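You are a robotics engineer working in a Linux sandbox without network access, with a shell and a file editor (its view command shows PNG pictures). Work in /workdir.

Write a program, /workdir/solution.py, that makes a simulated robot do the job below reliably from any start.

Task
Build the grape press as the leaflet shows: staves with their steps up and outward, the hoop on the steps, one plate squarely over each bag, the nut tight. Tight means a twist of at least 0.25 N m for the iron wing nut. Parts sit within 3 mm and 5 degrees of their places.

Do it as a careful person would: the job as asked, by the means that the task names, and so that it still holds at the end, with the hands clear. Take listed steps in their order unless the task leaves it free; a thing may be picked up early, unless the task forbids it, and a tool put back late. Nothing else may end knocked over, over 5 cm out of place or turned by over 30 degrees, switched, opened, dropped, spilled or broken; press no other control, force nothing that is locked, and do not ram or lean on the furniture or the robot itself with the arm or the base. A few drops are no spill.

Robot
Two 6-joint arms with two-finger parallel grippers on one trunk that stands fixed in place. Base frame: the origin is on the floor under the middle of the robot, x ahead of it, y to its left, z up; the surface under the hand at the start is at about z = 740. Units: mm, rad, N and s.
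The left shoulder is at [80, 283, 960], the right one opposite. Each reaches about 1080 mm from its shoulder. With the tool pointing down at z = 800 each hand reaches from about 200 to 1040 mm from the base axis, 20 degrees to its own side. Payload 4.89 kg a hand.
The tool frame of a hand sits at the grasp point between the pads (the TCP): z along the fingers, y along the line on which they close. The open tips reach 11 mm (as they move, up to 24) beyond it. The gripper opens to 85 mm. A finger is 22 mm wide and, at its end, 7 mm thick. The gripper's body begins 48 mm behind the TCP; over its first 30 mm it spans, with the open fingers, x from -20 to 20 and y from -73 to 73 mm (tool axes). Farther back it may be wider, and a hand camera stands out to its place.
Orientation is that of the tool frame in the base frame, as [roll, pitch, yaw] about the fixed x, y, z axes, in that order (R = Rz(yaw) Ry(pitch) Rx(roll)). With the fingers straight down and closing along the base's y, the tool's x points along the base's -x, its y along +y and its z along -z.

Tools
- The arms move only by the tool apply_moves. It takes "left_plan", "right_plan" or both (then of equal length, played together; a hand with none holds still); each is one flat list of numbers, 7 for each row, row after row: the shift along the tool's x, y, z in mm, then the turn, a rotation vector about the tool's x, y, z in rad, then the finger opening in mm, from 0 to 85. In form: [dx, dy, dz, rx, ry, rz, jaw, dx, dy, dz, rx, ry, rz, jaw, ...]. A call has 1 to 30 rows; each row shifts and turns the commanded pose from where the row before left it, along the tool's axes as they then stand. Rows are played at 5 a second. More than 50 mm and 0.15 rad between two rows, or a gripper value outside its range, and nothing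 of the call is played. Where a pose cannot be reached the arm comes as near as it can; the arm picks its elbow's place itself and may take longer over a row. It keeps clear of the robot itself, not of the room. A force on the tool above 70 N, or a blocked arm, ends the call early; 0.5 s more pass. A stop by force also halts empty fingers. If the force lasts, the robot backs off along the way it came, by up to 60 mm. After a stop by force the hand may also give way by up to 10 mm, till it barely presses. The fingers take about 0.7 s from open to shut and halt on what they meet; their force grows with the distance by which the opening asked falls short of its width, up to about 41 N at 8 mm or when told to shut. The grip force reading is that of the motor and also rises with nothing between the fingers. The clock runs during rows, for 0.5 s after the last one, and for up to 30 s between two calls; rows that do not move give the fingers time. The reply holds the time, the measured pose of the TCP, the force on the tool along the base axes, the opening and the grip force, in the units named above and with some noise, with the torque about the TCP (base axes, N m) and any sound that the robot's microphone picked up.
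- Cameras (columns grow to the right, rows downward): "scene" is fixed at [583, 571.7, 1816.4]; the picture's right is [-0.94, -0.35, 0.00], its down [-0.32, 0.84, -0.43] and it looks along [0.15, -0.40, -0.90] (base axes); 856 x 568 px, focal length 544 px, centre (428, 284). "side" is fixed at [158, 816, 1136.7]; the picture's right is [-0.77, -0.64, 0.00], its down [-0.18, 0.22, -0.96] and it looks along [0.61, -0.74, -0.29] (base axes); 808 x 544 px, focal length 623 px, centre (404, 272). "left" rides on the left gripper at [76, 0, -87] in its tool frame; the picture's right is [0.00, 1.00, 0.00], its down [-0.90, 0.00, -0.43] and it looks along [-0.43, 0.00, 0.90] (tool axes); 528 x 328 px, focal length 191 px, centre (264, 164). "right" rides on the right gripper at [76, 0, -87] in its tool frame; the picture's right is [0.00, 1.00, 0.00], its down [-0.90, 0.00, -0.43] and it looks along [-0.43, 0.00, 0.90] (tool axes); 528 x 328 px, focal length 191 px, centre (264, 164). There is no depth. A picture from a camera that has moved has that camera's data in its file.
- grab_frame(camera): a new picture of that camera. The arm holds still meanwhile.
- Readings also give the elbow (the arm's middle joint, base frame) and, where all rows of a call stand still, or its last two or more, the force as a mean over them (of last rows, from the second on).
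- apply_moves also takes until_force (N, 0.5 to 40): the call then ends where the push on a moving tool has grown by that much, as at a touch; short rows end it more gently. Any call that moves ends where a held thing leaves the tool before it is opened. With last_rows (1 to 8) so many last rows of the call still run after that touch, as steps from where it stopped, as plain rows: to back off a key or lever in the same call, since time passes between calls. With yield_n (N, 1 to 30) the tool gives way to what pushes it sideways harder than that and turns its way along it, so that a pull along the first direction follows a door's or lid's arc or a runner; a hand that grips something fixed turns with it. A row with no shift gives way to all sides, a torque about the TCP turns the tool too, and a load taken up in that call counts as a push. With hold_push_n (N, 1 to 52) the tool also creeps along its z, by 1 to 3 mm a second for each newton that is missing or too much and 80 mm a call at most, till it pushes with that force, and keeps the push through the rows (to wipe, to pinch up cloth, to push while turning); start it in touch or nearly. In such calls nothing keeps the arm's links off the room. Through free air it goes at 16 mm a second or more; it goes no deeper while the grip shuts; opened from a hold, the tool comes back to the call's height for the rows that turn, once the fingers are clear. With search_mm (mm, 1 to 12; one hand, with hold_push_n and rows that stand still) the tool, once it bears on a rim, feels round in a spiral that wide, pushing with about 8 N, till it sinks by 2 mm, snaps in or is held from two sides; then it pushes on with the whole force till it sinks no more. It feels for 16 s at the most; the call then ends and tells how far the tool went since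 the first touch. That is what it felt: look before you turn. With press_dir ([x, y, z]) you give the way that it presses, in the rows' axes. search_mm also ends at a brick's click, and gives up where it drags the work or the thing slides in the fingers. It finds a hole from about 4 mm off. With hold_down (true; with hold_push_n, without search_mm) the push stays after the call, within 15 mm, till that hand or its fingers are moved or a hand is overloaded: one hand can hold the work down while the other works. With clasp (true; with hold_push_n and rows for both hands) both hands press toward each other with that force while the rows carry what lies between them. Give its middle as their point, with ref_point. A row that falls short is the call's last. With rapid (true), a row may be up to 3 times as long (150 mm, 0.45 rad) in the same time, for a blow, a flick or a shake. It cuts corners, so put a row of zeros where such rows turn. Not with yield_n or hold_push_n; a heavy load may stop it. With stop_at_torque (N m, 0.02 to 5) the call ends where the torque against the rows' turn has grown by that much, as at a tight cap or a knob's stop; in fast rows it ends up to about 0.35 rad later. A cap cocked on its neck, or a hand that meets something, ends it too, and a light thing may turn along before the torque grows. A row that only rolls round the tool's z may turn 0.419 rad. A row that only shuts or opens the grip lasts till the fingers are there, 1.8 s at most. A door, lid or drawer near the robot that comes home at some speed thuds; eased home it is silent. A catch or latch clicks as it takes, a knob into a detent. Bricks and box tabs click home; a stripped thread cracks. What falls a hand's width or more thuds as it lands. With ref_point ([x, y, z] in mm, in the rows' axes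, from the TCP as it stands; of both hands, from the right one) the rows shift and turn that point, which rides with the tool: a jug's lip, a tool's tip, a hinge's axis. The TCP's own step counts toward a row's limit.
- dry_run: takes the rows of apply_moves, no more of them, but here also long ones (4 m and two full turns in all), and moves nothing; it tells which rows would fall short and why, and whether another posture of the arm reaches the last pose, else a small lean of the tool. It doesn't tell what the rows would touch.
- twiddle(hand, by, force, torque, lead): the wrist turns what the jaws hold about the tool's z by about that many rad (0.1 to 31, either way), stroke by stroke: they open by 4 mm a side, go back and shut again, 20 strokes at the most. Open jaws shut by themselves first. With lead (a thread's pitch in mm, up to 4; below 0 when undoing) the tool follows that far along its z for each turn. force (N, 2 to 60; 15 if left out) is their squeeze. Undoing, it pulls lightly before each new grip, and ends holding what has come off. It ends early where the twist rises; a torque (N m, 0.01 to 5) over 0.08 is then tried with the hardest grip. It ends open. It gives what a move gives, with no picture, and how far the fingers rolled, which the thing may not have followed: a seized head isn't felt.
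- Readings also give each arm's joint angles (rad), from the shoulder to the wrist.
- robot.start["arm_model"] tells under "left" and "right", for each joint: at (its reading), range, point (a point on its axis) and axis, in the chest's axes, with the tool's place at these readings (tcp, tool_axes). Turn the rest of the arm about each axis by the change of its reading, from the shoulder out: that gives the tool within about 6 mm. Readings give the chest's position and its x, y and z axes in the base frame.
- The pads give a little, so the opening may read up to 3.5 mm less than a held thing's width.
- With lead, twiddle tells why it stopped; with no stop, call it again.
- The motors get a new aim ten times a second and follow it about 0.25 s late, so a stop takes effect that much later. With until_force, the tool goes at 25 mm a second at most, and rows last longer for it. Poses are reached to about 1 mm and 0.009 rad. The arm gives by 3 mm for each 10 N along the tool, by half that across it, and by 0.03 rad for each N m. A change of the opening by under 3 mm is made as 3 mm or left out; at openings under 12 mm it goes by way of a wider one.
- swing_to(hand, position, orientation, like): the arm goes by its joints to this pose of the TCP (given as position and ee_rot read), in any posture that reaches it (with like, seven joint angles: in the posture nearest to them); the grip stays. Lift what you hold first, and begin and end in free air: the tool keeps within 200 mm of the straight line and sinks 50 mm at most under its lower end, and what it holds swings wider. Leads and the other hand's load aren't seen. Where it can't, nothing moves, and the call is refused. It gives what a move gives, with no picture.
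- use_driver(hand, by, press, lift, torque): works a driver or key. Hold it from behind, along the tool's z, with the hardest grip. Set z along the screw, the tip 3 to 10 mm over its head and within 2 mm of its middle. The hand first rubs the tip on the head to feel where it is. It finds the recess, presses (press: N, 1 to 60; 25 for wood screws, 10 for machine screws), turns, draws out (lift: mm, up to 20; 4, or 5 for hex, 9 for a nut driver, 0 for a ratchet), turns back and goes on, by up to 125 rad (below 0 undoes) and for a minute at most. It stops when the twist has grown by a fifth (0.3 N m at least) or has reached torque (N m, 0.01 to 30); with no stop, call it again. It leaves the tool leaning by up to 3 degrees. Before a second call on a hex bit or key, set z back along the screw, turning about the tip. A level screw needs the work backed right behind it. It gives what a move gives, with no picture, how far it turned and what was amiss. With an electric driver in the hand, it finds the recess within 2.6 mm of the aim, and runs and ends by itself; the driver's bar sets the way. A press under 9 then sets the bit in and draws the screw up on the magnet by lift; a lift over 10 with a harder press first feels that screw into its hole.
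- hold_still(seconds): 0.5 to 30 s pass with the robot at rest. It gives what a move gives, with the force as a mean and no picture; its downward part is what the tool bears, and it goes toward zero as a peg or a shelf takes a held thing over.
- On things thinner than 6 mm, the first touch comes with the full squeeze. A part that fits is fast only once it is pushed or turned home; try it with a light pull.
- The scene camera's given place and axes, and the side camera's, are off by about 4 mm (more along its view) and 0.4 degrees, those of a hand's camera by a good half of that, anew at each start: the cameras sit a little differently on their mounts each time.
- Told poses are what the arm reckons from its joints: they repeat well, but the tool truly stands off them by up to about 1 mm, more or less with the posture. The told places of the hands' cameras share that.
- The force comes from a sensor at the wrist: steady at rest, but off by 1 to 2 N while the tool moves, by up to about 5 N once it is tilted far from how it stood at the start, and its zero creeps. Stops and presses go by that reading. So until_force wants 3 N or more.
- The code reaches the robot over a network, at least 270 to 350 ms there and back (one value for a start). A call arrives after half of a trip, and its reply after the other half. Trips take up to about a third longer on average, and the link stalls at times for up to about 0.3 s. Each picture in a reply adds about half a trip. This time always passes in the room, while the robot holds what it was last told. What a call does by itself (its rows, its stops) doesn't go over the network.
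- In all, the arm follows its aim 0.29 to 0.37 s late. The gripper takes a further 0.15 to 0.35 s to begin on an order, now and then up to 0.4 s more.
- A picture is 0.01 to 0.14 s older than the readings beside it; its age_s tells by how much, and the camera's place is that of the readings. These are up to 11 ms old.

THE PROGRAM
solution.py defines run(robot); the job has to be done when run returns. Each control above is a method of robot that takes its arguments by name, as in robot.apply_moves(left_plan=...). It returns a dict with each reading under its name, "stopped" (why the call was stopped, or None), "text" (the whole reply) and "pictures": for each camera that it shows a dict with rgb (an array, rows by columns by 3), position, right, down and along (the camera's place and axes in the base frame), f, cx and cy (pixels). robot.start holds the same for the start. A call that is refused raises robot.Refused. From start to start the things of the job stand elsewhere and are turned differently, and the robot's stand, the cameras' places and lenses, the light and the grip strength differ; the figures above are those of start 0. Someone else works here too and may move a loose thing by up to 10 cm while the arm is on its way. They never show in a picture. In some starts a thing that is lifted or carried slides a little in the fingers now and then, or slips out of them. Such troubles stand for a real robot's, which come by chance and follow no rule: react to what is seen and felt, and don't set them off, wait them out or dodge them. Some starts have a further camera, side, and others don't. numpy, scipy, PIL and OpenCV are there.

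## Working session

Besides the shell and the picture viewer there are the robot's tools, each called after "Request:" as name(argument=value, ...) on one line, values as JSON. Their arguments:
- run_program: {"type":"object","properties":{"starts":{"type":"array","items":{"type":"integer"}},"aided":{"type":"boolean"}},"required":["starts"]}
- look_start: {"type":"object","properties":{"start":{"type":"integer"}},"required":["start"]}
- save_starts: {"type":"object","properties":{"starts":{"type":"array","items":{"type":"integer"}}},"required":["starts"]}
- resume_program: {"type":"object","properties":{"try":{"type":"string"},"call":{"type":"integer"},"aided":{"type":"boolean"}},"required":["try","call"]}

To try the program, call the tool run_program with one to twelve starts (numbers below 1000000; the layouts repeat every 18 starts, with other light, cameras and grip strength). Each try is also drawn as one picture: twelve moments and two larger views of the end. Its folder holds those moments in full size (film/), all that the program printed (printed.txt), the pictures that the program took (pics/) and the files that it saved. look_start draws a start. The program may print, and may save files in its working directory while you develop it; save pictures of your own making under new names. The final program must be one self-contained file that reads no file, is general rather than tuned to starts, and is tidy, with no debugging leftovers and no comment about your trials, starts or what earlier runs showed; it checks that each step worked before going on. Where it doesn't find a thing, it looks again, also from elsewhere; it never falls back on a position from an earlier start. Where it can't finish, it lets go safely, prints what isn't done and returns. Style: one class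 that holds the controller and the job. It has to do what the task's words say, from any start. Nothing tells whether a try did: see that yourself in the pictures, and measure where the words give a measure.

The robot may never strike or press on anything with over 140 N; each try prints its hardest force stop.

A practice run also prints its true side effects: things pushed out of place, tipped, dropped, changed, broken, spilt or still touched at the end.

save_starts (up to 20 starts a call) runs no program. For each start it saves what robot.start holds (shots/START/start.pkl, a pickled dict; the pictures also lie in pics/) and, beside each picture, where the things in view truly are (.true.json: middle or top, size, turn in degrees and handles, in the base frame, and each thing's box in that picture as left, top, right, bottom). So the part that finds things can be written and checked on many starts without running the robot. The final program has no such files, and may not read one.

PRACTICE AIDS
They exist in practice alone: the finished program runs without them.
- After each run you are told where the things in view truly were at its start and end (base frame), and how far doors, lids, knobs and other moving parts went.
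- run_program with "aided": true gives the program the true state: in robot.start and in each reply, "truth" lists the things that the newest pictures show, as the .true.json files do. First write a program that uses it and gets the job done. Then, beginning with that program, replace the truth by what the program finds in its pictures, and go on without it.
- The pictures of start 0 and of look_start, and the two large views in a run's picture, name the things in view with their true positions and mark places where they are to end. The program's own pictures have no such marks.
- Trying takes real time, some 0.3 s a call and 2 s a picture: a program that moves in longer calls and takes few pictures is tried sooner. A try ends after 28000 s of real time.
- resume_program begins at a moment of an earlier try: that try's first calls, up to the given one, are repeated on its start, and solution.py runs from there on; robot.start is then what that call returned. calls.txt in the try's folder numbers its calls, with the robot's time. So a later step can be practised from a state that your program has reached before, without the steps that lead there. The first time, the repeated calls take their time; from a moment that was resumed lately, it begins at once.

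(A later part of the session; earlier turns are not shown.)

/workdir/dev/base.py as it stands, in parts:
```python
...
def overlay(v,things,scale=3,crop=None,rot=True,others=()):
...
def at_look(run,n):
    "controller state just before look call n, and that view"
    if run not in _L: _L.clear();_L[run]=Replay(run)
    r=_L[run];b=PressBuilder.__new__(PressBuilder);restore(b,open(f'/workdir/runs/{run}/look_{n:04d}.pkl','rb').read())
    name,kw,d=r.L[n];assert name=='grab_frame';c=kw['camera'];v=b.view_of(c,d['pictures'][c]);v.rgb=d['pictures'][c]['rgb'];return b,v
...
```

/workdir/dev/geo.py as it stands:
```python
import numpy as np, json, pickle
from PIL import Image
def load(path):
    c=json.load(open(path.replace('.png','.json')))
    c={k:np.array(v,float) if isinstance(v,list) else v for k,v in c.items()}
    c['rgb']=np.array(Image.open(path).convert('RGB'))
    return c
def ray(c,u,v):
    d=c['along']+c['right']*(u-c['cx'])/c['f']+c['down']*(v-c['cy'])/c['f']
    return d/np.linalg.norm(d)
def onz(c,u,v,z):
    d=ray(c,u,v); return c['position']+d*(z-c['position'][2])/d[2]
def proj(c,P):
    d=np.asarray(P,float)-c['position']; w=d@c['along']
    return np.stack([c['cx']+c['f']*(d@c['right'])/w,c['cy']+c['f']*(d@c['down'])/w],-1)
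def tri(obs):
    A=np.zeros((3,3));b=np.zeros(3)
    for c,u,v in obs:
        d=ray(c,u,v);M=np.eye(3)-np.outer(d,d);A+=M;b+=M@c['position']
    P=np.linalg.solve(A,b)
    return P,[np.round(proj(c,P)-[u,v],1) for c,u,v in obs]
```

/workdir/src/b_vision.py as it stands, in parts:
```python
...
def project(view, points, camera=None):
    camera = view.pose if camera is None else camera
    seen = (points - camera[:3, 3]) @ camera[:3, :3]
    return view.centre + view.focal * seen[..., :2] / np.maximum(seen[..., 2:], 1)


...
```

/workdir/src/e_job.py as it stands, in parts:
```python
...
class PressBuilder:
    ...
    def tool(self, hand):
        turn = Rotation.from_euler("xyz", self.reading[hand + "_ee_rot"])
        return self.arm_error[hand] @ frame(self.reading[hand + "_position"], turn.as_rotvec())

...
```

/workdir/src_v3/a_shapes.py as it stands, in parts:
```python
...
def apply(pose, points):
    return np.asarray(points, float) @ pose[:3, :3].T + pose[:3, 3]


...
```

```bash
cd /workdir && cat dev/base.py dev/snap.py dev/ed.py dev/t_lie.py; ls runs/023_start11 | head -20; ls runs/023_start11/pics | head
```

```text
import pickle,sys,time,json,glob,os
exec(''.join(open(f).read() for f in sorted(glob.glob('/workdir/src/*.py'))))
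np.set_printoptions(precision=2,suppress=True,linewidth=200)
sys.path.insert(0,'/workdir/dev')
from eng import sheet
from geo import load
def tool_of(d,h): return frame(d[h+'_position'],Rotation.from_euler('xyz',d[h+'_ee_rot']).as_rotvec())
def start(s): return pickle.load(open(f'/workdir/shots/{s}/start.pkl','rb'))
def overlay(v,things,scale=3,crop=None,rot=True,others=()):
    im=cv2.resize(np.clip(v.image,0,255).astype(np.uint8),None,fx=scale,fy=scale,interpolation=cv2.INTER_CUBIC);allp=[]
    for t in things:
        m=match_edges(v,t,[o for o in list(things)+list(others) if o is not t],1.5)
        if not m: continue
        px=project(v,apply(t.pose,m.points));allp.append(px)
        for q,h,o in zip(px,m.hit,m.outline):
            cv2.circle(im,tuple(int(round(x*16)) for x in (q+.5)*scale-.5),14,((0,255,0) if o else (0,255,255)) if h else (255,0,255) if o else (255,255,0),-1,cv2.LINE_AA,4)
    if crop is True and allp:
        a=np.vstack(allp);crop=[*np.maximum(a.min(0)-12,0),*(a.max(0)+12)]
    if crop and crop is not True: im=im[int(crop[1]*scale):int(crop[3]*scale),int(crop[0]*scale):int(crop[2]*scale)]
    return im[::-1,::-1] if rot else im
class LazyPic(dict):
    def __missing__(s,k):
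        if k!='rgb': raise KeyError(k)
        return cv2.imread(s['file'])[...,::-1].copy()
def load_log(run):
    L=pickle.load(open(f'/workdir/runs/{run}/log.pkl','rb'))
    files={}
    for f in sorted(glob.glob(f'/workdir/runs/{run}/pics/*.png'),key=lambda f:int(os.path.basename(f).split('_')[0])):
        files.setdefault(os.path.basename(f)[:-4].split('_')[1],[]).append((f,np.array(json.load(open(f[:-3]+'json'))['position'])))
    for name,kw,d in L:
        if isinstance(d,str): continue
        for c,p in d['pictures'].items():
            k=[i for i,(f,pos) in enumerate(files[c]) if np.abs(pos-p['position']).max()<0.06]
            if k: d['pictures'][c]=LazyPic(p,file=files[c].pop(k[0])[0])
    return L
class Replay:
    class Refused(Exception): pass
    def __init__(s,run,at=0):
        s.L=load_log(run);s.start=s.L[0][2];s.n=at
    def __getattr__(s,name):
        def g(**kw):
            s.n+=1
            assert s.L[s.n][0]==name,(s.n,s.L[s.n][0],name)
            return s.L[s.n][2]
        return g
def views_of(run,b=None):
    r=Replay(run);b=b or PressBuilder(r);vs=[]
    for n,(name,kw,d) in enumerate(r.L):
        if isinstance(d,str): continue
        b.reading.update(d)
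        for c,p in d['pictures'].items():
            v=b.view_of(c,p);v.n=n;v.rgb=p['rgb'];vs.append(v)
    return b,vs
def truth(s):
    return json.load(open(glob.glob(f'/workdir/shots/{s%18}/pics/*scene.true.json')[0]))
def world(run):
    f=f'/workdir/dev/cache_{run}.pkl'
    r=Replay(run);b=PressBuilder(r)
    if os.path.exists(f): restore(b,pickle.load(open(f,'rb')));return b
    pics=[(n,kw['camera']) for n,(name,kw,d) in enumerate(r.L) if name=='grab_frame']
    def look(c):
        n,cc=pics.pop(0);assert cc==c;b.reading.update(r.L[n-1][2]);return b.view_of(c,r.L[n][2]['pictures'][c])
    b.travel=lambda *a:None;b.look=look;b.survey();del b.travel,b.look
    pickle.dump(snapshot(b),open(f,'wb'));return b
exec(open('/workdir/dev/snap.py').read())
_L={}
def at_look(run,n):
    "controller state just before look call n, and that view"
    if run not in _L: _L.clear();_L[run]=Replay(run)
    r=_L[run];b=PressBuilder.__new__(PressBuilder);restore(b,open(f'/workdir/runs/{run}/look_{n:04d}.pkl','rb').read())
    name,kw,d=r.L[n];assert name=='grab_frame';c=kw['camera'];v=b.view_of(c,d['pictures'][c]);v.rgb=d['pictures'][c]['rgb'];return b,v
def locate_case(run,n):
    "state and the views of the locate whose last look is the last one up to call n"
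    txt=open(f'/workdir/runs/{run}/printed.txt').read()
    first=max(int(l.split()[-1]) for l in txt.splitlines() if l.startswith('==== LOCATE') and int(l.split()[-1])<n)
    fs=[int(f[-8:-4]) for f in sorted(glob.glob(f'/workdir/runs/{run}/look_*.pkl'))];fs=[k for k in fs if first<k<=n][-4:]
    vs=[]
    for k in fs: b,v=at_look(run,k);vs.append(v)
    t=max([t for t in b.things if t.lost],key=lambda t:ORDER.index(t.kind))
    return b,t,vs
def state_at(run,n):
    fs=[f for f in sorted(glob.glob(f'/workdir/runs/{run}/state_*.pkl')) if int(f[-8:-4])>=n]
    b=PressBuilder.__new__(PressBuilder);restore(b,open(fs[0],'rb').read());b.troubles=(RuntimeError,);return b
def show(vs,things,at,others=(),size=55,sc=3.6):
    ims=[]
    for v in vs:
        c=project(v,np.array([at],float))[0];c=np.clip(c,size,np.array([528,328])-size)
        ims.append(overlay(v,things,sc,(c[0]-size,c[1]-size,c[0]+size,c[1]+size),rot=False,others=others))
    return ims
def pic_of(run,name):
    f=f'/workdir/runs/{run}/pics/{name}';p=json.load(open(f+'.json'));p['rgb']=cv2.imread(f+'.png')[...,::-1].copy();return p
def bare_view(run,name,width):
    "view of a hand camera from the picture files alone"
    hand=name.split('_')[1];v=make_view(pic_of(run,name));v.camera=hand
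    mount=frame((76,0,-87));mount[:3,:3]=np.column_stack([(0,1,0),(-np.cos(0.4445),0,-np.sin(0.4445)),(-np.sin(0.4445),0,np.cos(0.4445))])
    v.tool=v.told@inv(mount);mask_out(v,v.free,[apply(v.tool,s) for s in gripper(width).solids[:12]],4);return v
def from_pics(run):
    "controller after the survey, from picture files alone; b.pic(name,width) gives a view"
    names=[os.path.basename(f)[:-4] for f in sorted(glob.glob(f'/workdir/runs/{run}/pics/*.png'),key=lambda f:int(os.path.basename(f).split('_')[0]))]
    st=dict(pictures={n[4:]:pic_of(run,n) for n in names if n[:3]=='000'})
    def put(d,h,tool,w): d[h+'_position']=tool[:3,3];d[h+'_ee_rot']=Rotation.from_matrix(tool[:3,:3]).as_euler('xyz');d[h+'_gripper_width']=w
    for h in HANDS: put(st,h,bare_view(run,'000_'+h,85).tool,85)
    b=PressBuilder(Record(start=st,Refused=KeyError));todo=[n for n in names if n[:3]!='000']
    def pic(name,w=85):
        c=name.split('_')[1]
        for h in HANDS: put(b.reading,h,bare_view(run,name,85).tool if h==c else pointing_down((430,480*SIDE[h],TABLE+370)),w if h==c else 85)
        return b.view_of(c,pic_of(run,name))
    f=f'/workdir/dev/pcache_{run}.pkl'
    if os.path.exists(f): restore(b,pickle.load(open(f,'rb')))
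    else:
        b.travel=lambda *a:None;b.look=lambda c:pic(todo.pop(0));b.survey();del b.travel,b.look;pickle.dump(snapshot(b),open(f,'wb'))
    b.pic=pic;return b
def fill(b,*kinds):
    for p in b.open_places(*kinds):
        t=[t for t in b.things if t.kind==p.kind and not t.place][0];t.place=p;t.pose=p.goals[0];t.rack=None

import pickle as _pk, io as _io
KINDS_=('press','spindle','stave','rack','bag','hoop','plate','block','nut','leaflet','jug')
def snapshot(b):
    ids={id(model(k)):k for k in KINDS_}
    class P(_pk.Pickler):
        def persistent_id(s,o): return ids.get(id(o))
    f=_io.BytesIO();d={k:v for k,v in vars(b).items() if k not in('robot','troubles') and not callable(v)}
    d['reading']={k:v for k,v in d['reading'].items() if k!='pictures'}
    P(f).dump(d);return f.getvalue()
def restore(b,data):
    class U(_pk.Unpickler):
        def persistent_load(s,k): return model(k)
    vars(b).update(U(_io.BytesIO(data)).load())
    for t in b.things:
        for k,v in dict(home=t.pose,place=None,lost=False,astray=False).items(): vars(t).setdefault(k,v)
    vars(b).setdefault('arm_error',dict.fromkeys(HANDS,np.eye(4)));vars(b).setdefault('chance',np.random.default_rng(0));vars(b).setdefault('shaken',False)
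    if not vars(b).get('places'): b.places=[Record(kind=k,goals=[b.press.pose@g for g in gs]) for k in ORDER for gs in places(k)]
    for p in b.places: p.releases=[lifted(g,HOOP_SLIDE*(p.kind=='hoop')) for g in p.goals]

def edit(p):
    global s,path
    path='/workdir/'+p;s=open(path).read()
def save(): open(path,'w').write(s)
def rep(a,b,n=1):
    global s
    assert s.count(a)>=1,a
    s=s.replace(a,b) if n==0 else s.replace(a,b,n)
def between(a,b,new):
    global s
    i=s.index(a);j=s.index(b,i);s=s[:i]+new+s[j:]
exec(open('/workdir/dev/base.py').read())
import io,contextlib
def cases(run,count,seed=0):
    rng=np.random.default_rng(seed)
    for i in range(count):
        b=world(run);fill(b,'bag')
        k=rng.integers(12)
        for p in b.open_places('stave')[:k]:
            t=min([t for t in b.things if t.kind=='stave' and not t.place],key=lambda t:gap(t.pose,p.goals[0])[0]);t.place=p;t.pose=p.goals[0];t.rack=None
        p=b.open_places('stave')[0];t=min([t for t in b.things if t.kind=='stave' and not t.place],key=lambda t:gap(t.pose,p.goals[0])[0])
        t.rack=None;t.astray=True;c=middle_of(t)
        while True:
            R=yawed(rng.uniform(0,2*PI))@frame(turn=(0,PI/2*rng.choice([-1,1]),0))
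            t.pose=grounded(t.shape,frame(c+(*rng.normal(size=2)*60,0))@R@frame(-t.shape.middle))
            pts=apply(t.pose,t.shape.cloud[::5])
            if b.beyond_table(pts).max()<40 and all(depths(o.shape,apply(inv(o.pose),pts)).min()>0 for o in b.others(t)): break
        yield b,t,p,k
if __name__=='__main__':
  for run in sys.argv[2:]:
    out=[]
    for b,t,p,k in cases(run,int(sys.argv[1])):
        r=norm((apply(t.pose,t.shape.cloud)-b.press.pose[:3,3])[:,:2],axis=1)
        try: m=b.choose(p);out.append('ok' if m.thing is t else 'other')
        except RuntimeError: out.append(f'X({r.min():.0f}-{r.max():.0f},k{k})')
    print(run,*out)
calls.txt
film
film.png
log.pkl
look_0032.pkl
look_0040.pkl
look_0046.pkl
look_0049.pkl
look_0058.pkl
look_0064.pkl
look_0066.pkl
look_0075.pkl
look_0080.pkl
look_0085.pkl
look_0086.pkl
look_0095.pkl
look_0097.pkl
look_0099.pkl
look_0101.pkl
look_0104.pkl
000_left.json
000_left.png
000_right.json
000_right.png
000_scene.json
000_scene.png
000_side.json
000_side.png
004_left.json
004_left.png
```

```bash
cd /workdir && awk '/^#178 /{p=1} /^#27[0-9] /{p=0} p' runs/023_start11/printed.txt | grep -v '^   guess\|^   flips' | cut -c1-130 | grep -v '^#.* n[0-9][0-9] ' | head -120; grep -H 'seat height' runs/0[12]*/printed.txt | awk '$3>2.5||$3<-2.5' | cut -c1-110
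```

```text
#178 grab_frame left
locate stave 0.95 [713.15 206.38 790.  ] [0. 0. 1.] [0.87 0.49 0.  ] spot [720.19 209.63 755.3 ] hover -0.8
#181 grab_frame right
#183 grab_frame right
#185 grab_frame right
#187 grab_frame right
review 0.92 311 [0.92 0.97 0.97] [0.71 0.01]
off place stave [-0.49  0.32 -0.51] 0.3
==== STEP stave after call 187
MOVE stave left [713.15 206.38 740.  ] [874.07 -30.52 785.  ] w 8 grip [ -3.     4.94 105.52] [-0.   -0.21 -0.98] cam [-0.   -0.98
#190 grab_frame left
confirm stave 0.81 0.86 66 [0.34 0.02]
#191 t463 l n2 [703.4 216.4 886.4] F [0.5, -0.4, 1.3] w 22.9 0.1   
#192 t466 l n4 [708.  209.  845.2] F [0.7, -0.4, 2.1] w 22.9 0.1 {'until_force': 8}  
#193 t468 l n1 [707.9 209.  845.3] F [0.9, -0.6, 2.3] w 8.1 44.0   left_mean force: [0.65, -0.22, 2.11] | right_mean force: [0.27,
#194 t470 l n6 [707.7 209.3 877.4] F [1.3, 0.0, 1.1] w 8.1 43.7   
#195 t472 l n4 [739.7 240.8 892.9] F [0.2, -0.2, 0.9] w 8.1 43.7   
#197 t478 l n6 [871.  -26.7 922.1] F [1.3, 0.2, 1.1] w 8.1 43.6   
#198 grab_frame left
inspect stave 0.44 49 [-2.6   0.32 11.56] [-0.    0.06 -0.  ] 43 36 52 57 58 53 0.58
#199 t480 l n2 [870.7 -26.5 927.6] F [0.6, -0.2, 0.7] w 8.1 43.6   
#200 t481 l n1 [870.1 -27.3 927.4] F [0.8, -0.1, 0.6] w 8.1 44.2   
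#201 t483 l n4 [870.5 -26.7 914.8] F [1.9, -0.1, 2.6] w 8.1 43.5 {'until_force': 13} stopped in row 2 (left hand): the force on th
seat height 17.39 end [ 0.08  0.22 17.38]
#202 t484 l n3 [870.  -26.1 930.1] F [1.1, -0.4, 1.5] w 8.1 43.1   
#203 grab_frame left
inspect stave 0.4 52 [0.22 0.38 0.27] [-0.    0.    0.01] 58 56 54 51 45 41 0.58
#204 t486 l n2 [869.9 -26.1 927.5] F [0.8, -0.2, 0.7] w 8.1 43.9   
#205 t487 l n1 [870.5 -26.8 927.4] F [0.7, -0.3, 1.2] w 8.1 44.1   
#206 t489 l n4 [870.6 -26.7 914.9] F [0.5, 0.4, 2.7] w 8.1 43.8 {'until_force': 13} stopped in row 2 (left hand): the force on the
seat height 17.49 end [-0.45 -0.31 17.48]
#207 t491 l n3 [871.  -26.5 929.6] F [0.9, -0.1, 0.7] w 8.1 44.0   
#208 grab_frame left
inspect stave 0.33 52 [-0.59  0.22  3.01] [-0.  0.  0.] 40 40 38 39 40 39 0.4
#209 t492 l n2 [870.9 -26.6 927.2] F [1.3, 0.1, 1.2] w 8.1 43.2   
#210 t494 l n1 [870.9 -26.6 927.2] F [1.4, 0.5, 1.3] w 8.1 42.9   
#211 t496 l n4 [870.9 -25.5 914.8] F [1.5, -0.6, 2.4] w 8.1 43.3 {'until_force': 13} stopped in row 2 (left hand): the force on th
seat height 17.39 end [ 0.28  0.58 17.39]
#212 t497 l n3 [870.7 -27.1 929.8] F [0.9, -0.1, 0.5] w 8.1 43.8   
#213 grab_frame left
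inspect stave 0.21 51 [0.05 0.18 0.1 ] [-0.   -0.09 -0.  ] 35 34 32 31 26 26 0.35
#214 t499 l n2 [870.6 -27.  927.7] F [1.7, -0.6, 0.9] w 8.1 43.5   
#215 t500 l n1 [870.6 -27.  927.6] F [1.4, -0.4, 1.0] w 8.1 43.6   
#216 t502 l n4 [870.9 -26.6 914.8] F [0.6, 0.1, 2.7] w 8.1 43.5 {'until_force': 13} stopped in row 2 (left hand): the force on the
seat height 17.39 end [-0.21 -0.25 17.38]
#217 t504 l n3 [870.2 -27.1 929.5] F [0.8, 0.2, 0.7] w 8.1 44.1   
Trying again, as the stave does not go into its place.
#218 grab_frame left
inspect stave 0.33 50 [0.15 0.22 0.19] [-0.    0.02  0.  ] 40 36 36 29 29 22 0.4
#219 t507 l n5 [870.5  18.3 944.1] F [0.6, -0.4, 1.0] w 8.1 43.6   
#221 t512 l n5 [715.3 213.  904.1] F [0.6, 0.3, 1.0] w 8.1 44.1   
#222 t515 l n6 [715.4 212.9 855.8] F [0.8, 0.5, 2.7] w 8.1 43.8 {'until_force': 5} stopped in row 5 (left hand): the force on the 
#223 t517 l n1 [715.3 212.9 855.8] F [0.4, 0.3, 1.5] w 16.7 0.1   left_mean force: [0.67, 0.3, 1.86] | right_mean force: [0.1, -0.
#224 t519 l n5 [709.7 221.6 904.5] F [1.0, 0.0, 1.1] w 16.7 0.0   
==== LOCATE stave after call 224
#226 t528 l n5 [748.1 283.  887.7] F [1.1, -0.3, 1.5] w 85.2 0.1   
#227 grab_frame left
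#229 grab_frame left
#231 grab_frame left
#233 grab_frame left
locate stave 0.96 [712.27 206.61 790.  ] [0. 0. 1.] [0.87 0.49 0.  ] spot [720.19 209.63 755.3 ] hover -0.8
#236 grab_frame right
#238 grab_frame right
#240 grab_frame right
#242 grab_frame right
review 0.92 311 [0.92 0.97 0.97] [0.77 0.  ]
off place stave [-0.47 -0.04 -0.62] 0.2
==== STEP stave after call 242
MOVE stave left [712.27 206.61 740.  ] [874.07 -30.52 785.  ] w 8 grip [ -3.     4.94 105.52] [-0.   -0.21 -0.98] cam [-0.   -0.98
#245 grab_frame left
confirm stave 0.82 0.87 66 [0.35 0.  ]
#246 t588 l n2 [702.9 217.1 886.9] F [0.6, 0.3, 1.7] w 22.9 0.0   
#247 t591 l n4 [707.6 209.6 845.6] F [0.8, 0.0, 1.6] w 22.9 0.0 {'until_force': 8}  
#248 t592 l n1 [707.5 209.6 845.7] F [1.2, 0.4, 1.8] w 8.1 43.7   left_mean force: [1.04, 0.05, 1.58] | right_mean force: [0.13, 0
#249 t594 l n6 [707.5 209.7 877.3] F [1.3, -0.1, 1.1] w 8.1 44.0   
#250 t597 l n4 [739.7 241.2 893.1] F [0.4, 0.4, 1.7] w 8.1 43.6   
#252 t602 l n6 [870.1 -26.9 923.5] F [1.3, 0.1, 1.8] w 8.1 44.2   
#253 grab_frame left
inspect stave 0.74 50 [0.07 0.26 0.17] [-0.    0.04 -0.  ] 84 80 72 75 64 62 0.84
#254 t604 l n2 [870.  -26.6 921.7] F [1.1, 0.4, 1.4] w 8.1 43.2   
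#255 t605 l n1 [869.9 -26.6 921.7] F [1.1, 0.4, 1.1] w 8.1 43.7   
#256 t608 l n4 [869.8 -26.5 890.4] F [1.5, 0.0, 2.6] w 8.1 43.8 {'until_force': 13} stopped in row 4 (left hand): the force on the
seat height -0.39 end [-0.3   0.02 -0.39]
#257 t610 l n1 [869.7 -26.5 890.4] F [1.5, -0.1, 1.6] w 16.7 0.0   left_mean force: [1.45, 0.05, 1.79] | right_mean force: [0.27, 
#258 t612 l n5 [866.6 -16.3 939.4] F [0.7, -0.1, 0.9] w 16.7 0.0   
#259 grab_frame left
confirm stave 0.77 0.85 59 [0.77 0.  ]
off place stave [-0.38 -0.08  0.  ] 0.0
==== STEP stave after call 259
MOVE stave right [ 923.87 -239.01  746.  ] [ 854.33 -104.42  785.  ] w 8 grip [ -3.    -0.   103.75] [ 0.  0. -1.] cam [-0. -1. -0
#262 grab_frame right
confirm stave 0.82 0.85 86 [0.11 0.  ]
#263 t626 r n2 [ 926.  -238.6  892.3] F [0.5, -0.2, 0.7] w 22.9 0.1   
#264 t628 r n4 [ 925.9 -238.5  850.3] F [0.0, -0.2, 0.6] w 22.9 0.1 {'until_force': 8}  
#265 t630 r n1 [ 925.7 -238.5  850.3] F [0.1, -0.3, 0.5] w 8.1 44.2   left_mean force: [0.23, 0.51, 0.31] | right_mean force: [0.0
#266 t632 r n6 [ 925.9 -238.4  881.7] F [-0.1, 0.0, -0.4] w 8.1 43.3   
#267 t633 r n2 [ 926.1 -238.5  884.7] F [0.0, -0.1, -0.5] w 8.1 43.8   
#268 t635 r n4 [ 925.7 -237.6  914.9] F [0.3, -0.7, -0.2] w 8.1 44.0   
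#269 t637 r n1 [ 925.2 -235.3  915.4] F [-0.3, -0.1, 0.1] w 15.5 0.1   
runs/011_start2/printed.txt:seat height 3.26 miss [0.08 0.41 0.  ] end [0.29 0.57 3.26]
runs/011_start9/printed.txt:seat height 29.7 miss [ 1.92 -1.19  0.  ] end [-2.03  0.67 30.5 ]
runs/011_start9/printed.txt:seat height 29.9 miss [ 1.1  -0.25  0.  ] end [-0.99  0.28 30.5 ]
runs/011_start9/printed.txt:seat height 30.0 miss [0.86 0.06 0.  ] end [-0.98  0.15 30.43]
runs/012_start2/printed.txt:seat height -9.3 miss [ 0.03 -0.54  0.  ] end [-0.65 -0.43 -9.09]
runs/016_start3/printed.txt:seat height 10.24 end [ 0.29  0.6  10.26]
runs/016_start3/printed.txt:seat height 10.27 end [ 0.48  1.1  10.29]
runs/016_start3/printed.txt:seat height 2.87 end [-0.7  -0.74  2.86]
runs/016_start4/printed.txt:seat height 3.98 end [ 0.17 -0.21  4.  ]
runs/016_start4/printed.txt:seat height 3.34 end [-0.62  0.08  3.33]
runs/016_start7/printed.txt:seat height 14.68 end [-0.89  0.8  14.68]
runs/016_start7/printed.txt:seat height 14.66 end [-0.52 -0.13 14.66]
runs/016_start8/printed.txt:seat height 14.6 end [-0.08  0.77 14.59]
runs/016_start8/printed.txt:seat height 14.39 end [-0.47  0.44 14.39]
runs/017_start15/printed.txt:seat height 3.7 end [ 0.2  -0.13  3.83]
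runs/019_start15/printed.txt:seat height -3.55 end [ 0.13  0.25 -3.54]
runs/020_start1/printed.txt:seat height 3.29 end [ 0.15 -0.75  3.3 ]
runs/020_start1/printed.txt:seat height 3.31 end [-0.06  0.25  3.31]
runs/022_start22/printed.txt:seat height 2.52 end [-0.11 -0.16  2.47]
runs/022_start22/printed.txt:seat height 4.43 end [0.2  0.69 4.43]
runs/022_start24/printed.txt:seat height 3.12 end [-0.13  0.05  3.2 ]
runs/022_start24/printed.txt:seat height -5.24 end [ 0.48 -0.29 -5.24]
runs/022_start24/printed.txt:seat height 45.41 end [ 0.96 -0.14 45.25]
runs/022_start27/printed.txt:seat height 4.98 end [-0.3   0.26  5.2 ]
runs/023_start11/printed.txt:seat height 25.6 end [ 1.17 -0.64 25.6 ]
runs/023_start11/printed.txt:seat height 25.5 end [ 0.24 -0.86 25.49]
runs/023_start11/printed.txt:seat height 10.26 end [ 1.07  0.08 10.29]
runs/023_start11/printed.txt:seat height 17.62 end [ 0.98  0.15 17.7 ]
runs/023_start11/printed.txt:seat height 18.02 end [-0.42  0.14 17.99]
runs/023_start11/printed.txt:seat height 17.92 end [ 0.55  0.61 17.87]
runs/023_start11/printed.txt:seat height 17.39 end [ 0.08  0.22 17.38]
runs/023_start11/printed.txt:seat height 17.49 end [-0.45 -0.31 17.48]
runs/023_start11/printed.txt:seat height 17.39 end [ 0.28  0.58 17.39]
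runs/023_start11/printed.txt:seat height 17.39 end [-0.21 -0.25 17.38]
runs/023_start11/printed.txt:seat height 2.8 end [ 0.09 -0.82  2.84]
runs/023_start11/printed.txt:seat height 3.75 end [0.15 0.18 3.76]
runs/023_start2/printed.txt:seat height 3.07 end [-0.22  0.36  3.26]
runs/023_start2/printed.txt:seat height 3.71 end [-0.5   0.15  3.7 ]
```

```bash
cd /workdir && cat > /tmp/v.py <<'E'
exec(open('/workdir/dev/base.py').read())
ims=[]
for n in (126,75,144,149,159):
    b,v=at_look('023_start11',n);t=b.load.thing;t.pose=v.tool@b.load.offset
    c=project(v,apply(v.tool,[(0,0,55)]))[0]
    crop=(c[0]-45,c[1]-75,c[0]+45,c[1]+75)
    ims.append(overlay(v,[],4,crop,rot=False));ims.append(overlay(v,[t],4,crop,rot=False))
im=np.vstack([np.hstack(ims[0::2]),np.hstack(ims[1::2])])
cv2.imwrite('/workdir/pics/m.png',im[...,::-1])
E
python /tmp/v.py
```

```text
(no output)
```

View /workdir/pics/m.png

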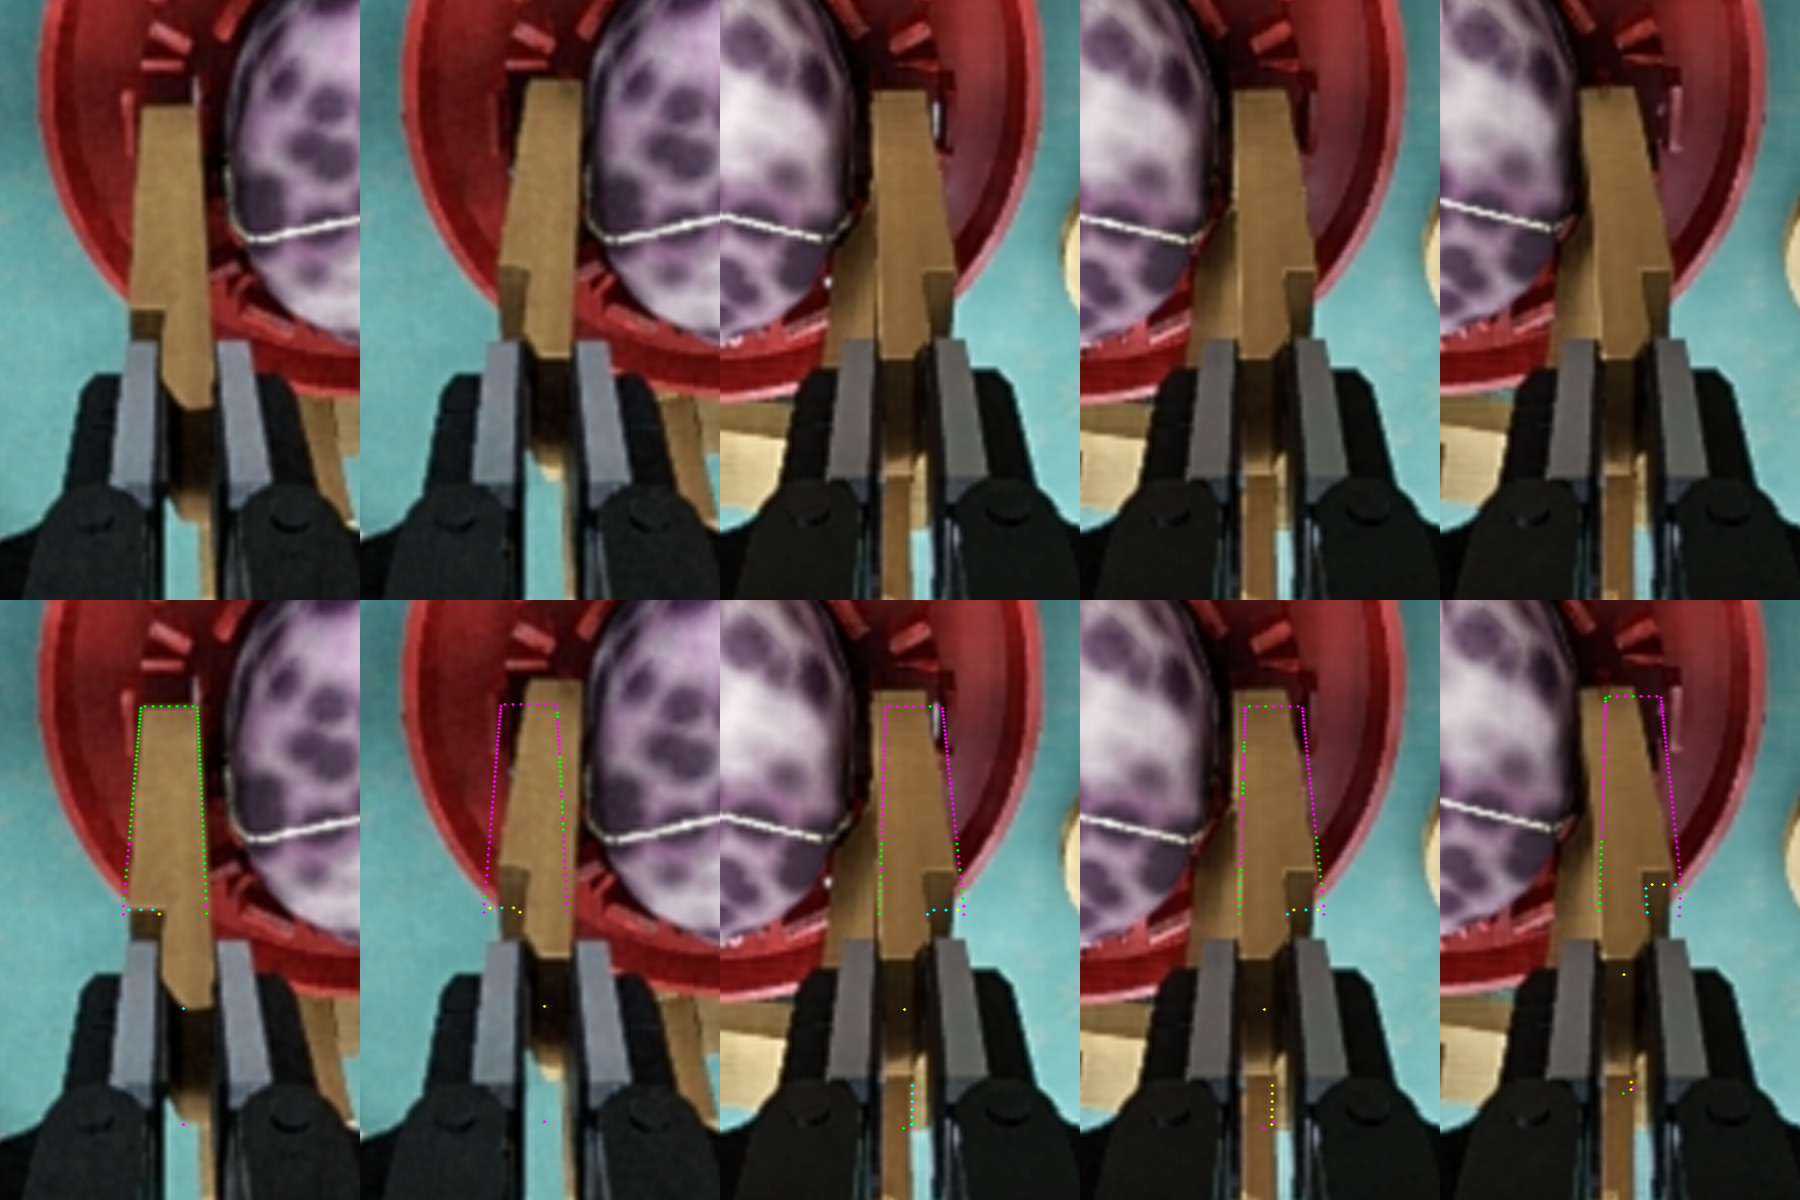

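```bash
cd /workdir && awk '/^#436 /{p=1} /^#456 /{p=0} p' runs/023_start11/printed.txt | grep -v '^   guess\|^   flips' | cut -c1-170 | head -50; echo; awk '/^#2[0-9] /{p=1} /^#225 /{p=0} p' runs/023_start0/printed.txt | grep -v '^   guess\|^   flips\|grab_frame\| w 85\.\|^====\|^review\|^off' | cut -c1-150 | head -120
```

```text
#436 grab_frame right
locate stave 0.91 [ 685.69 -210.94  763.07] [ 0.09 -0.93  0.35] [ 0.02 -0.35 -0.94] spot [ 742.54 -150.15  813.3 ] hover -2.9
#437 t1056 r n30 [821.1 -73.3 975.4] F [0.1, -0.4, -0.3] w 84.9 0.1   
#438 t1060 r n14 [814.3 -35.4 992.8] F [-0.1, -0.5, 0.1] w 84.9 0.2   
#439 grab_frame right
#440 t1065 r n17 [743.6   5.6 972.7] F [0.2, -0.3, 0.2] w 84.9 0.0   
#441 grab_frame right
#442 t1070 r n17 [ 743.9 -105.7  972.2] F [-0.1, 0.0, 0.6] w 84.9 0.1   
#443 grab_frame right
#444 t1075 r n17 [834.9 -85.6 985.3] F [0.0, -0.4, 0.3] w 84.9 0.1   
#445 grab_frame right
review 0.9 269 [0.9  0.98 0.98] [0.58 0.01]
off place stave [-0.15 -0.2  -0.55] 0.3
review 0.89 265 [0.89 0.96 0.96] [0.42 0.  ]
off place stave [-0.32 -0.17 -0.35] 0.1
review 0.83 315 [0.83 0.91 0.91] [0.56 0.  ]
off place stave [ 0.15 -0.34 -0.43] 0.2
review 0.82 282 [0.82 0.93 0.93] [0.56 0.01]
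off place stave [-0.15  0.56 -0.41] 0.4
review 0.89 270 [0.89 0.97 0.97] [0.73 0.01]
off place stave [-0.6  -0.14 -0.57] 0.4
review 0.87 353 [0.87 0.95 0.95] [0.56 0.01]
off place stave [-0.17 -0.05 -0.45] 0.4
==== STEP stave after call 445
MOVE stave right [ 681.16 -164.36  745.46] [720.19 209.63 740.  ] w 28 grip [-11.33   0.    42.54] [ 0.87 -0.   -0.5 ] cam [ 0.5  -0.    0.87] cost 2.04 32 False
#446 t1086 r n4 [ 803.4 -118.1  999.6] F [0.3, -0.3, 0.1] w 43.1 0.1   
#447 t1089 r n12 [ 685.3 -207.9  821. ] F [0.3, -0.6, 0.3] w 43.1 0.0   
#448 grab_frame right
confirm stave 0.89 0.9 131 [0.19 0.  ]
#449 t1092 r n2 [ 684.6 -207.   812.6] F [0.1, -0.8, -0.2] w 43.1 0.0   
#450 t1094 r n4 [ 683.4 -199.9  770.7] F [0.1, -0.3, 0.3] w 43.1 0.1 {'until_force': 8}  
#451 t1096 r n1 [ 683.4 -199.9  770.8] F [0.1, -0.2, 0.5] w 28.8 43.5   left_mean force: [0.93, 0.05, 0.83] | right_mean force: [0.11, -0.2, 0.54]
#452 t1098 r n6 [ 683.3 -199.8  803.1] F [0.2, -0.5, -0.6] w 28.8 44.2   
Trying again, as there is no clear way for the arm.
#453 grab_frame right
inspect stave 0.78 53 [-0.14  0.4  -0.23] [ 0.   -0.16  0.02] 86 38 27 30 18 17 0.86
Trying again, as there is no clear way for the arm.
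#454 grab_frame right
inspect stave 0.78 52 [-0.12  0.42 -0.07] [ 0.   -0.14  0.03] 86 31 15 30 16 17 0.86
Trying again, as there is no clear way for the arm.
#455 grab_frame right
inspect stave 0.78 53 [-0.01  0.38 -0.1 ] [ 0.   -0.02  0.02] 86 29 18 32 14 19 0.86
Trying again, as there is no clear way for the arm.

calibrated right 0.78 [750.07  -0.72] -0.0008034179826076175 [ 0.06  0.53 -3.28]
find leaflet [np.float64(1.27), np.float64(0.68), np.float64(0.42)]
find jug [np.float64(1.07), np.float64(0.15), np.float64(0.11)]
find rack [np.float64(1.76), np.float64(1.69), np.float64(1.55), np.float64(1.53), np.float64(0.76), np.float64(0.61)]
find block [np.float64(1.42), np.float64(0.66), np.float64(0.52)]
find plate [np.float64(1.59), np.float64(1.57), np.float64(0.64), np.float64(0.62)]
find bag [np.float64(1.56), np.float64(1.53), np.float64(1.02), np.float64(1.0)]
find hoop [np.float64(1.5), np.float64(0.41), np.float64(0.25)]
find nut [np.float64(1.36), np.float64(0.78), np.float64(0.77)]
MOVE bag right [ 615.37 -395.47  740.  ] [749.61  -0.17 785.  ] w 43 grip [ 39.7  -28.62  40.83] [-0.    0.59 -0.81] cam [-0.    0.81  0.59] cost 3.63
#31 t94 r n19 [ 649.7 -458.   821.6] F [0.2, -0.8, 3.3] w 58.4 0.0   
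confirm bag 0.78 0.78 99 [0.5  0.01]
#33 t96 r n2 [ 650.4 -453.9  815.1] F [-0.3, -0.6, 3.2] w 58.4 0.1   
#34 t99 r n4 [ 651.6 -429.3  781. ] F [0.3, -1.2, 2.8] w 58.4 0.0 {'until_force': 8}  
#35 t101 r n1 [ 651.8 -429.4  781.2] F [0.5, -0.8, 2.3] w 43.2 40.5   left_mean force: [-0.54, -0.09, -0.2] | right_mean force: [0.35, -0.78, 2.4]
#36 t103 r n6 [ 652.5 -429.   812.8] F [1.1, -0.6, 0.6] w 43.2 40.6   
#37 t106 r n16 [ 716.6 -358.   853.4] F [0.5, -0.4, 1.6] w 14.0 1.6  stopped in row 6 (right hand): the held thing left the tool; the commanded pose i
Trying again, as the bag slipped out of the fingers.
#38 t108 r n1 [ 716.9 -358.   853.1] F [0.5, -0.5, 2.1] w 52.4 0.1   left_mean force: [-0.52, -0.03, -0.16] | right_mean force: [0.3, -0.34, 2.3]
#39 t110 r n5 [ 714.3 -386.5  894.7] F [0.8, -0.4, 1.9] w 52.4 0.1   
locate bag 0.84 [ 669.72 -401.74  765.  ] [0. 0. 1.] [ 1.   -0.05  0.  ] spot [ 718.53 -328.62  755.3 ] hover -0.8
MOVE bag right [ 629.77 -399.69  740.  ] [749.61  -0.17 785.  ] w 43 grip [ 39.7  -28.62  40.83] [-0.    0.59 -0.81] cam [-0.    0.81  0.59] cost 3.63
#48 t139 r n30 [ 714.5 -422.2  838.8] F [0.3, -0.3, 2.8] w 58.4 0.0   
#49 t141 r n6 [ 698.7 -428.2  836.4] F [0.7, -0.8, 2.3] w 58.4 0.0   
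#50 t143 r n5 [ 666.7 -460.6  821.2] F [0.6, -0.1, 2.4] w 58.4 0.0   
confirm bag 0.76 0.76 99 [0.39 0.  ]
#52 t145 r n2 [ 667.1 -456.   815. ] F [0.0, -1.7, 3.1] w 58.4 0.1   
#53 t148 r n4 [ 668.2 -430.7  781.5] F [0.3, -1.1, 3.1] w 58.4 0.0 {'until_force': 8}  
#54 t150 r n1 [ 668.2 -430.8  781.7] F [-0.1, -0.9, 4.6] w 43.2 40.9   left_mean force: [-0.16, 0.12, 0.08] | right_mean force: [0.01, -1.06, 3.93]
#55 t153 r n6 [ 668.1 -430.7  812.5] F [0.2, -1.7, 0.4] w 43.2 40.8   
#56 t155 r n3 [ 687.9 -410.1  824.4] F [-0.3, -1.0, 0.8] w 43.2 40.8   
#57 t156 r n1 [ 701.8 -393.8  833. ] F [0.4, -1.1, 2.1] w 51.2 0.1   
#58 t159 r n1 [ 701.4 -393.9  833.7] F [0.1, -1.1, 1.8] w 0.0 33.4   left_mean force: [-1.06, -0.18, 0.06] | right_mean force: [0.2, -1.06, 1.87]
The dev drop bag 4/25 at [ -47. -365.   77.]
Trying again, as the bag slipped out of the fingers.
#59 t161 r n1 [ 701.4 -393.9  833.7] F [0.2, -0.9, 1.6] w 52.8 0.1   left_mean force: [-1.06, -0.21, 0.05] | right_mean force: [0.09, -0.96, 1.73]
#60 t163 r n5 [ 700.7 -422.5  874.8] F [0.6, -0.5, 1.3] w 52.8 0.0   
locate bag 0.81 [ 708.36 -368.73  765.  ] [0. 0. 1.] [1.   0.01 0.  ] spot [ 702.28 -365.22  755.3 ] hover -0.8
MOVE bag right [ 668.36 -368.97  740.  ] [749.61  -0.17 785.  ] w 43 grip [ 39.7  -28.62  40.83] [-0.    0.59 -0.81] cam [-0.    0.81  0.59] cost 3.63
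#69 t192 r n30 [ 717.8 -426.4  827.3] F [0.6, -1.3, 2.2] w 58.4 0.1   
#70 t195 r n11 [ 708.4 -427.1  821.3] F [1.7, -0.5, 2.6] w 58.4 0.0   
confirm bag 0.81 0.81 99 [0.61 0.  ]
#72 t197 r n2 [ 708.5 -421.7  814.8] F [-0.6, -0.9, 3.5] w 58.4 0.1   
#73 t200 r n4 [ 707.9 -397.3  781.4] F [0.9, -0.1, 3.1] w 58.4 0.2 {'until_force': 8}  
#74 t202 r n1 [ 708.  -397.4  781.5] F [0.8, -0.6, 2.8] w 43.2 40.2   left_mean force: [-0.6, 0.04, -0.44] | right_mean force: [0.9, -0.48, 3.0]
#75 t204 r n6 [ 708.6 -396.8  813.6] F [-0.1, -0.1, 0.3] w 43.2 41.0   
#76 t207 r n4 [ 753.3 -396.8  828. ] F [-0.3, -1.6, 0.3] w 43.2 40.1   
#77 t209 r n14 [ 786.7 -285.2  884.7] F [-0.9, -0.7, 2.8] w 14.0 2.5  stopped in row 7 (right hand): the held thing left the tool; the commanded pose 
Trying again, as the bag slipped out of the fingers.
#78 t211 r n1 [ 786.7 -285.   884.9] F [0.6, -1.3, 2.7] w 51.6 0.0   left_mean force: [-0.71, -0.18, -0.28] | right_mean force: [0.61, -1.2, 2.79]
#79 t213 r n5 [ 786.9 -314.4  925.9] F [1.1, -0.4, 1.9] w 51.6 0.0   
locate bag 0.73 [ 830.58 -366.84  762.83] [-0.84  0.54  0.01] [ 0.12  0.2  -0.97] spot [ 786.46 -256.45  755.3 ] hover -6.3
locate bag 0.68 [ 830.77 -366.03  762.01] [-0.85  0.53  0.03] [ 0.11  0.22 -0.97] spot [ 828.7  -363.44  755.3 ] hover -8.0
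MOVE bag right [ 847.58 -388.13  800.14] [ 668.38 -386.83  763.61] w 50 grip [ 24.31 -38.69  25.  ] [ 0.71  0.71 -0.  ] cam [-0.71  0.71 -0.  ] cost 3
#116 t313 r n15 [ 864.4 -317.8  829.8] F [-1.0, 0.2, -1.0] w 65.2 0.0   
confirm bag 0.68 0.68 118 [0.97 0.02]
#118 t315 r n2 [ 860.6 -320.   821.7] F [-0.1, 1.6, -1.4] w 65.2 0.0   
#119 t318 r n4 [ 849.  -338.5  786.9] F [-0.8, 1.7, -0.5] w 65.2 0.2 {'until_force': 8}  
#120 t320 r n1 [ 849.  -338.2  785.6] F [-0.6, 1.4, -0.9] w 50.0 40.5   left_mean force: [-0.98, 0.15, -0.71] | right_mean force: [-0.56, 1.64, -0.56]
#121 t322 r n6 [ 848.9 -338.4  817.8] F [-0.1, 1.6, -2.9] w 50.0 40.0   
#122 t328 r n7 [ 809.  -341.8  918.4] F [-0.4, 1.5, -3.4] w 50.0 40.5   
#123 t334 r n26 [ 690.3 -411.5  976.1] F [2.4, -1.1, 0.2] w 50.0 40.0   
#124 t337 r n9 [ 690.4 -411.9  836.1] F [1.3, -1.4, 1.0] w 50.0 40.1   
#125 t340 r n4 [ 691.1 -412.6  802.8] F [1.1, -1.1, 2.2] w 50.0 40.6 {'until_force': 5} stopped in row 4 (right hand): the force on the tool changed b
#126 t341 r n1 [ 691.1 -412.6  802.9] F [0.9, -1.4, 1.7] w 59.2 0.1   left_mean force: [-0.29, -0.22, -0.98] | right_mean force: [0.91, -1.46, 1.54]
#127 t343 r n5 [ 652.2 -439.   819.7] F [1.5, -1.3, 2.1] w 59.2 0.1   
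confirm bag 0.1 0.1 118 [4.33 0.01]
locate bag 0.74 [ 762.16 -362.71  761.5 ] [-0.84 -0.54  0.04] [ 0.02 -0.1  -0.99] spot [ 709.61 -380.17  755.3 ] hover -1.3
MOVE bag right [ 782.23 -345.09  800.38] [ 692.5  -338.26  763.61] w 50 grip [24.31 38.69 25.  ] [ 0.71 -0.71  0.  ] cam [-0.71 -0.71  0.  ] cost 3.01
#139 t382 r n30 [ 799.8 -419.   824.7] F [-1.4, -0.9, 2.6] w 65.2 0.1   
#140 t384 r n6 [ 801.9 -419.4  819.6] F [-0.7, -1.1, 2.0] w 65.2 0.2   
confirm bag 0.74 0.74 118 [1.12 0.02]
#142 t386 r n2 [ 798.6 -416.4  813.1] F [-0.9, -1.3, 2.8] w 65.2 0.0   
#143 t389 r n4 [ 783.  -394.5  780.7] F [-0.5, -0.4, 3.3] w 65.2 0.1 {'until_force': 8}  
#144 t391 r n1 [ 783.1 -394.4  780.8] F [-0.6, -0.8, 3.4] w 50.4 40.8   left_mean force: [-0.75, 0.05, -0.59] | right_mean force: [-0.44, -0.65, 3.3]
#145 t393 r n6 [ 783.4 -394.8  812.7] F [-1.2, -0.8, 1.1] w 50.4 40.9   
#146 t398 r n7 [ 742.9 -395.5  912.7] F [-0.2, -1.1, 1.2] w 50.4 40.4   
#147 t405 r n30 [ 728.1 -339.6  904.6] F [1.8, -1.6, 0.4] w 50.0 39.8   
#148 t407 r n6 [ 673.6 -312.3  935.6] F [1.4, -1.5, 0.3] w 50.0 39.8   
#149 t410 r n8 [ 674.  -312.7  836. ] F [0.4, -2.1, 0.9] w 50.0 40.4   
#150 t412 r n4 [ 674.  -312.2  802.9] F [1.5, -1.0, 2.6] w 50.0 40.1 {'until_force': 5} stopped in row 4 (right hand): the force on the tool changed b
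#151 t414 r n1 [ 673.9 -312.2  803. ] F [1.2, -1.3, 2.6] w 59.2 0.2   left_mean force: [-1.22, 0.28, -0.22] | right_mean force: [1.25, -1.37, 2.47]
#152 t416 r n5 [ 638.2 -343.1  819.7] F [2.3, -1.7, 2.7] w 59.2 0.1   
confirm bag 0.14 0.14 118 [3.61 0.  ]
locate bag 0.51 [ 692.27 -259.19  761.71] [-0.01 -0.17  0.99] [-0.22 -0.96 -0.16] spot [ 709.61 -300.17  755.3 ] hover -20.1
MOVE bag right [ 701.51 -216.62  743.6 ] [749.61  -0.17 785.  ] w 43 grip [39.7  28.46 40.29] [-0.   -0.21 -0.98] cam [-0.   -0.98  0.21] cost 4.29 32
#165 t458 r n21 [ 729.9 -279.2  824.4] F [-0.4, -0.1, 0.9] w 58.4 0.0   
confirm bag 0.25 0.25 93 [0.23 0.01]
Trying again, as the bag is not where it was.
locate bag 0.72 [ 694.71 -256.41  759.94] [0.13 0.99 0.06] [-0.11  0.07 -0.99] spot [ 692.27 -259.19  755.3 ] hover -3.2
MOVE bag right [ 695.84 -284.03  798.17] [ 740.94 -457.53  767.93] w 50 grip [15.14  0.   25.  ] [ 1. -0.  0.] cam [ 0.  1. -0.] cost 3.95 32 False
#176 t491 r n28 [ 703.3 -262.6  833.9] F [-0.1, 0.3, 0.3] w 65.2 0.2   
confirm bag 0.67 0.67 118 [0.45 0.01]
#178 t493 r n2 [ 702.6 -260.8  826.6] F [-1.0, 0.3, 1.2] w 65.2 0.1   
#179 t496 r n4 [ 697.8 -258.6  784.5] F [-1.1, 1.2, 0.6] w 65.2 0.0 {'until_force': 8}  
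#180 t498 r n1 [ 697.8 -258.7  784.7] F [-0.6, 1.1, 0.5] w 50.4 40.6   left_mean force: [-1.12, -0.8, -0.25] | right_mean force: [-0.6, 1.1, 0.6]
#181 t501 r n6 [ 697.9 -258.5  816.3] F [-0.5, 0.7, -2.3] w 50.4 39.8   
#182 t503 r n4 [ 697.5 -303.6  831.7] F [-0.7, 1.5, -1.7] w 50.4 40.7   
#183 t507 r n14 [ 756.5 -438.5  874.9] F [1.3, -0.9, 0.7] w 50.4 40.9   
#184 t509 r n6 [ 757.2 -437.9  814.6] F [0.0, -1.6, 1.4] w 50.4 40.3   
#185 t512 r n4 [ 757.3 -437.7  781.5] F [0.5, -1.4, 2.9] w 50.4 40.4 {'until_force': 5} stopped in row 4 (right hand): the force on the tool changed b
#186 t513 r n1 [ 757.4 -437.7  781.9] F [0.9, -0.9, 4.3] w 59.2 0.1   left_mean force: [-1.01, -0.06, -0.13] | right_mean force: [0.6, -1.04, 3.58]
#187 t515 r n5 [ 729.8 -472.3  805.5] F [1.4, -0.3, 2.6] w 59.6 0.1   
confirm bag 0.25 0.25 118 [1.34 0.02]
locate bag 0.86 [ 753.69 -441.46  765.  ] [0. 0. 1.] [0.61 0.8  0.  ] spot [ 769.61 -420.17  755.3 ] hover -0.8
MOVE bag right [ 729.49 -473.3   740.  ] [749.61  -0.17 785.  ] w 43 grip [ 39.7  -28.62  40.83] [-0.    0.59 -0.81] cam [-0.    0.81  0.59] cost 3.67
#199 t552 r n25 [ 799.8 -477.7  820.8] F [-0.8, -0.1, 2.1] w 58.4 0.1   
confirm bag 0.76 0.76 99 [0.18 0.  ]
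#201 t554 r n2 [ 796.5 -474.7  814.8] F [-1.4, 0.1, 1.8] w 58.4 0.0   
#202 t557 r n4 [ 776.6 -460.   781. ] F [-0.5, 0.0, 2.5] w 58.4 0.1 {'until_force': 8}  
#203 t560 r n1 [ 776.6 -460.1  781. ] F [-0.6, 0.0, 1.9] w 43.2 40.5   left_mean force: [-0.54, -0.03, -0.55] | right_mean force: [-0.63, 0.02, 2.16]
#204 t562 r n6 [ 776.4 -459.7  812.4] F [-1.1, -0.1, 0.3] w 43.2 40.7   
#205 t567 r n16 [ 789.5 -111.4  971. ] F [0.1, -0.1, 0.4] w 43.2 40.3   
#206 t570 r n9 [789.2 -29.2 857. ] F [0.1, -0.6, 1.0] w 43.2 40.3   
inspect bag 0.64 69 [ 0.09  0.36 -0.05] [-0.    0.11  0.02] 68 53 39 41 28 31 0.55
#208 t572 r n2 [790.2 -29.6 856.7] F [0.4, -1.0, 0.2] w 43.2 40.1   
#209 t573 r n1 [790.1 -29.5 856.7] F [0.5, -1.0, 0.0] w 43.2 40.6   
#210 t576 r n4 [789.7 -29.3 825.9] F [0.3, 0.0, 3.1] w 43.2 40.3 {'until_force': 8} stopped in row 3 (right hand): the force on the tool changed by as
seat height -0.02 end [-0.19  0.17 -0.03]
#211 t577 r n1 [789.6 -29.3 826. ] F [0.0, 0.0, 2.9] w 52.4 0.0   left_mean force: [-1.07, -0.69, -0.98] | right_mean force: [0.07, -0.08, 2.85]
```

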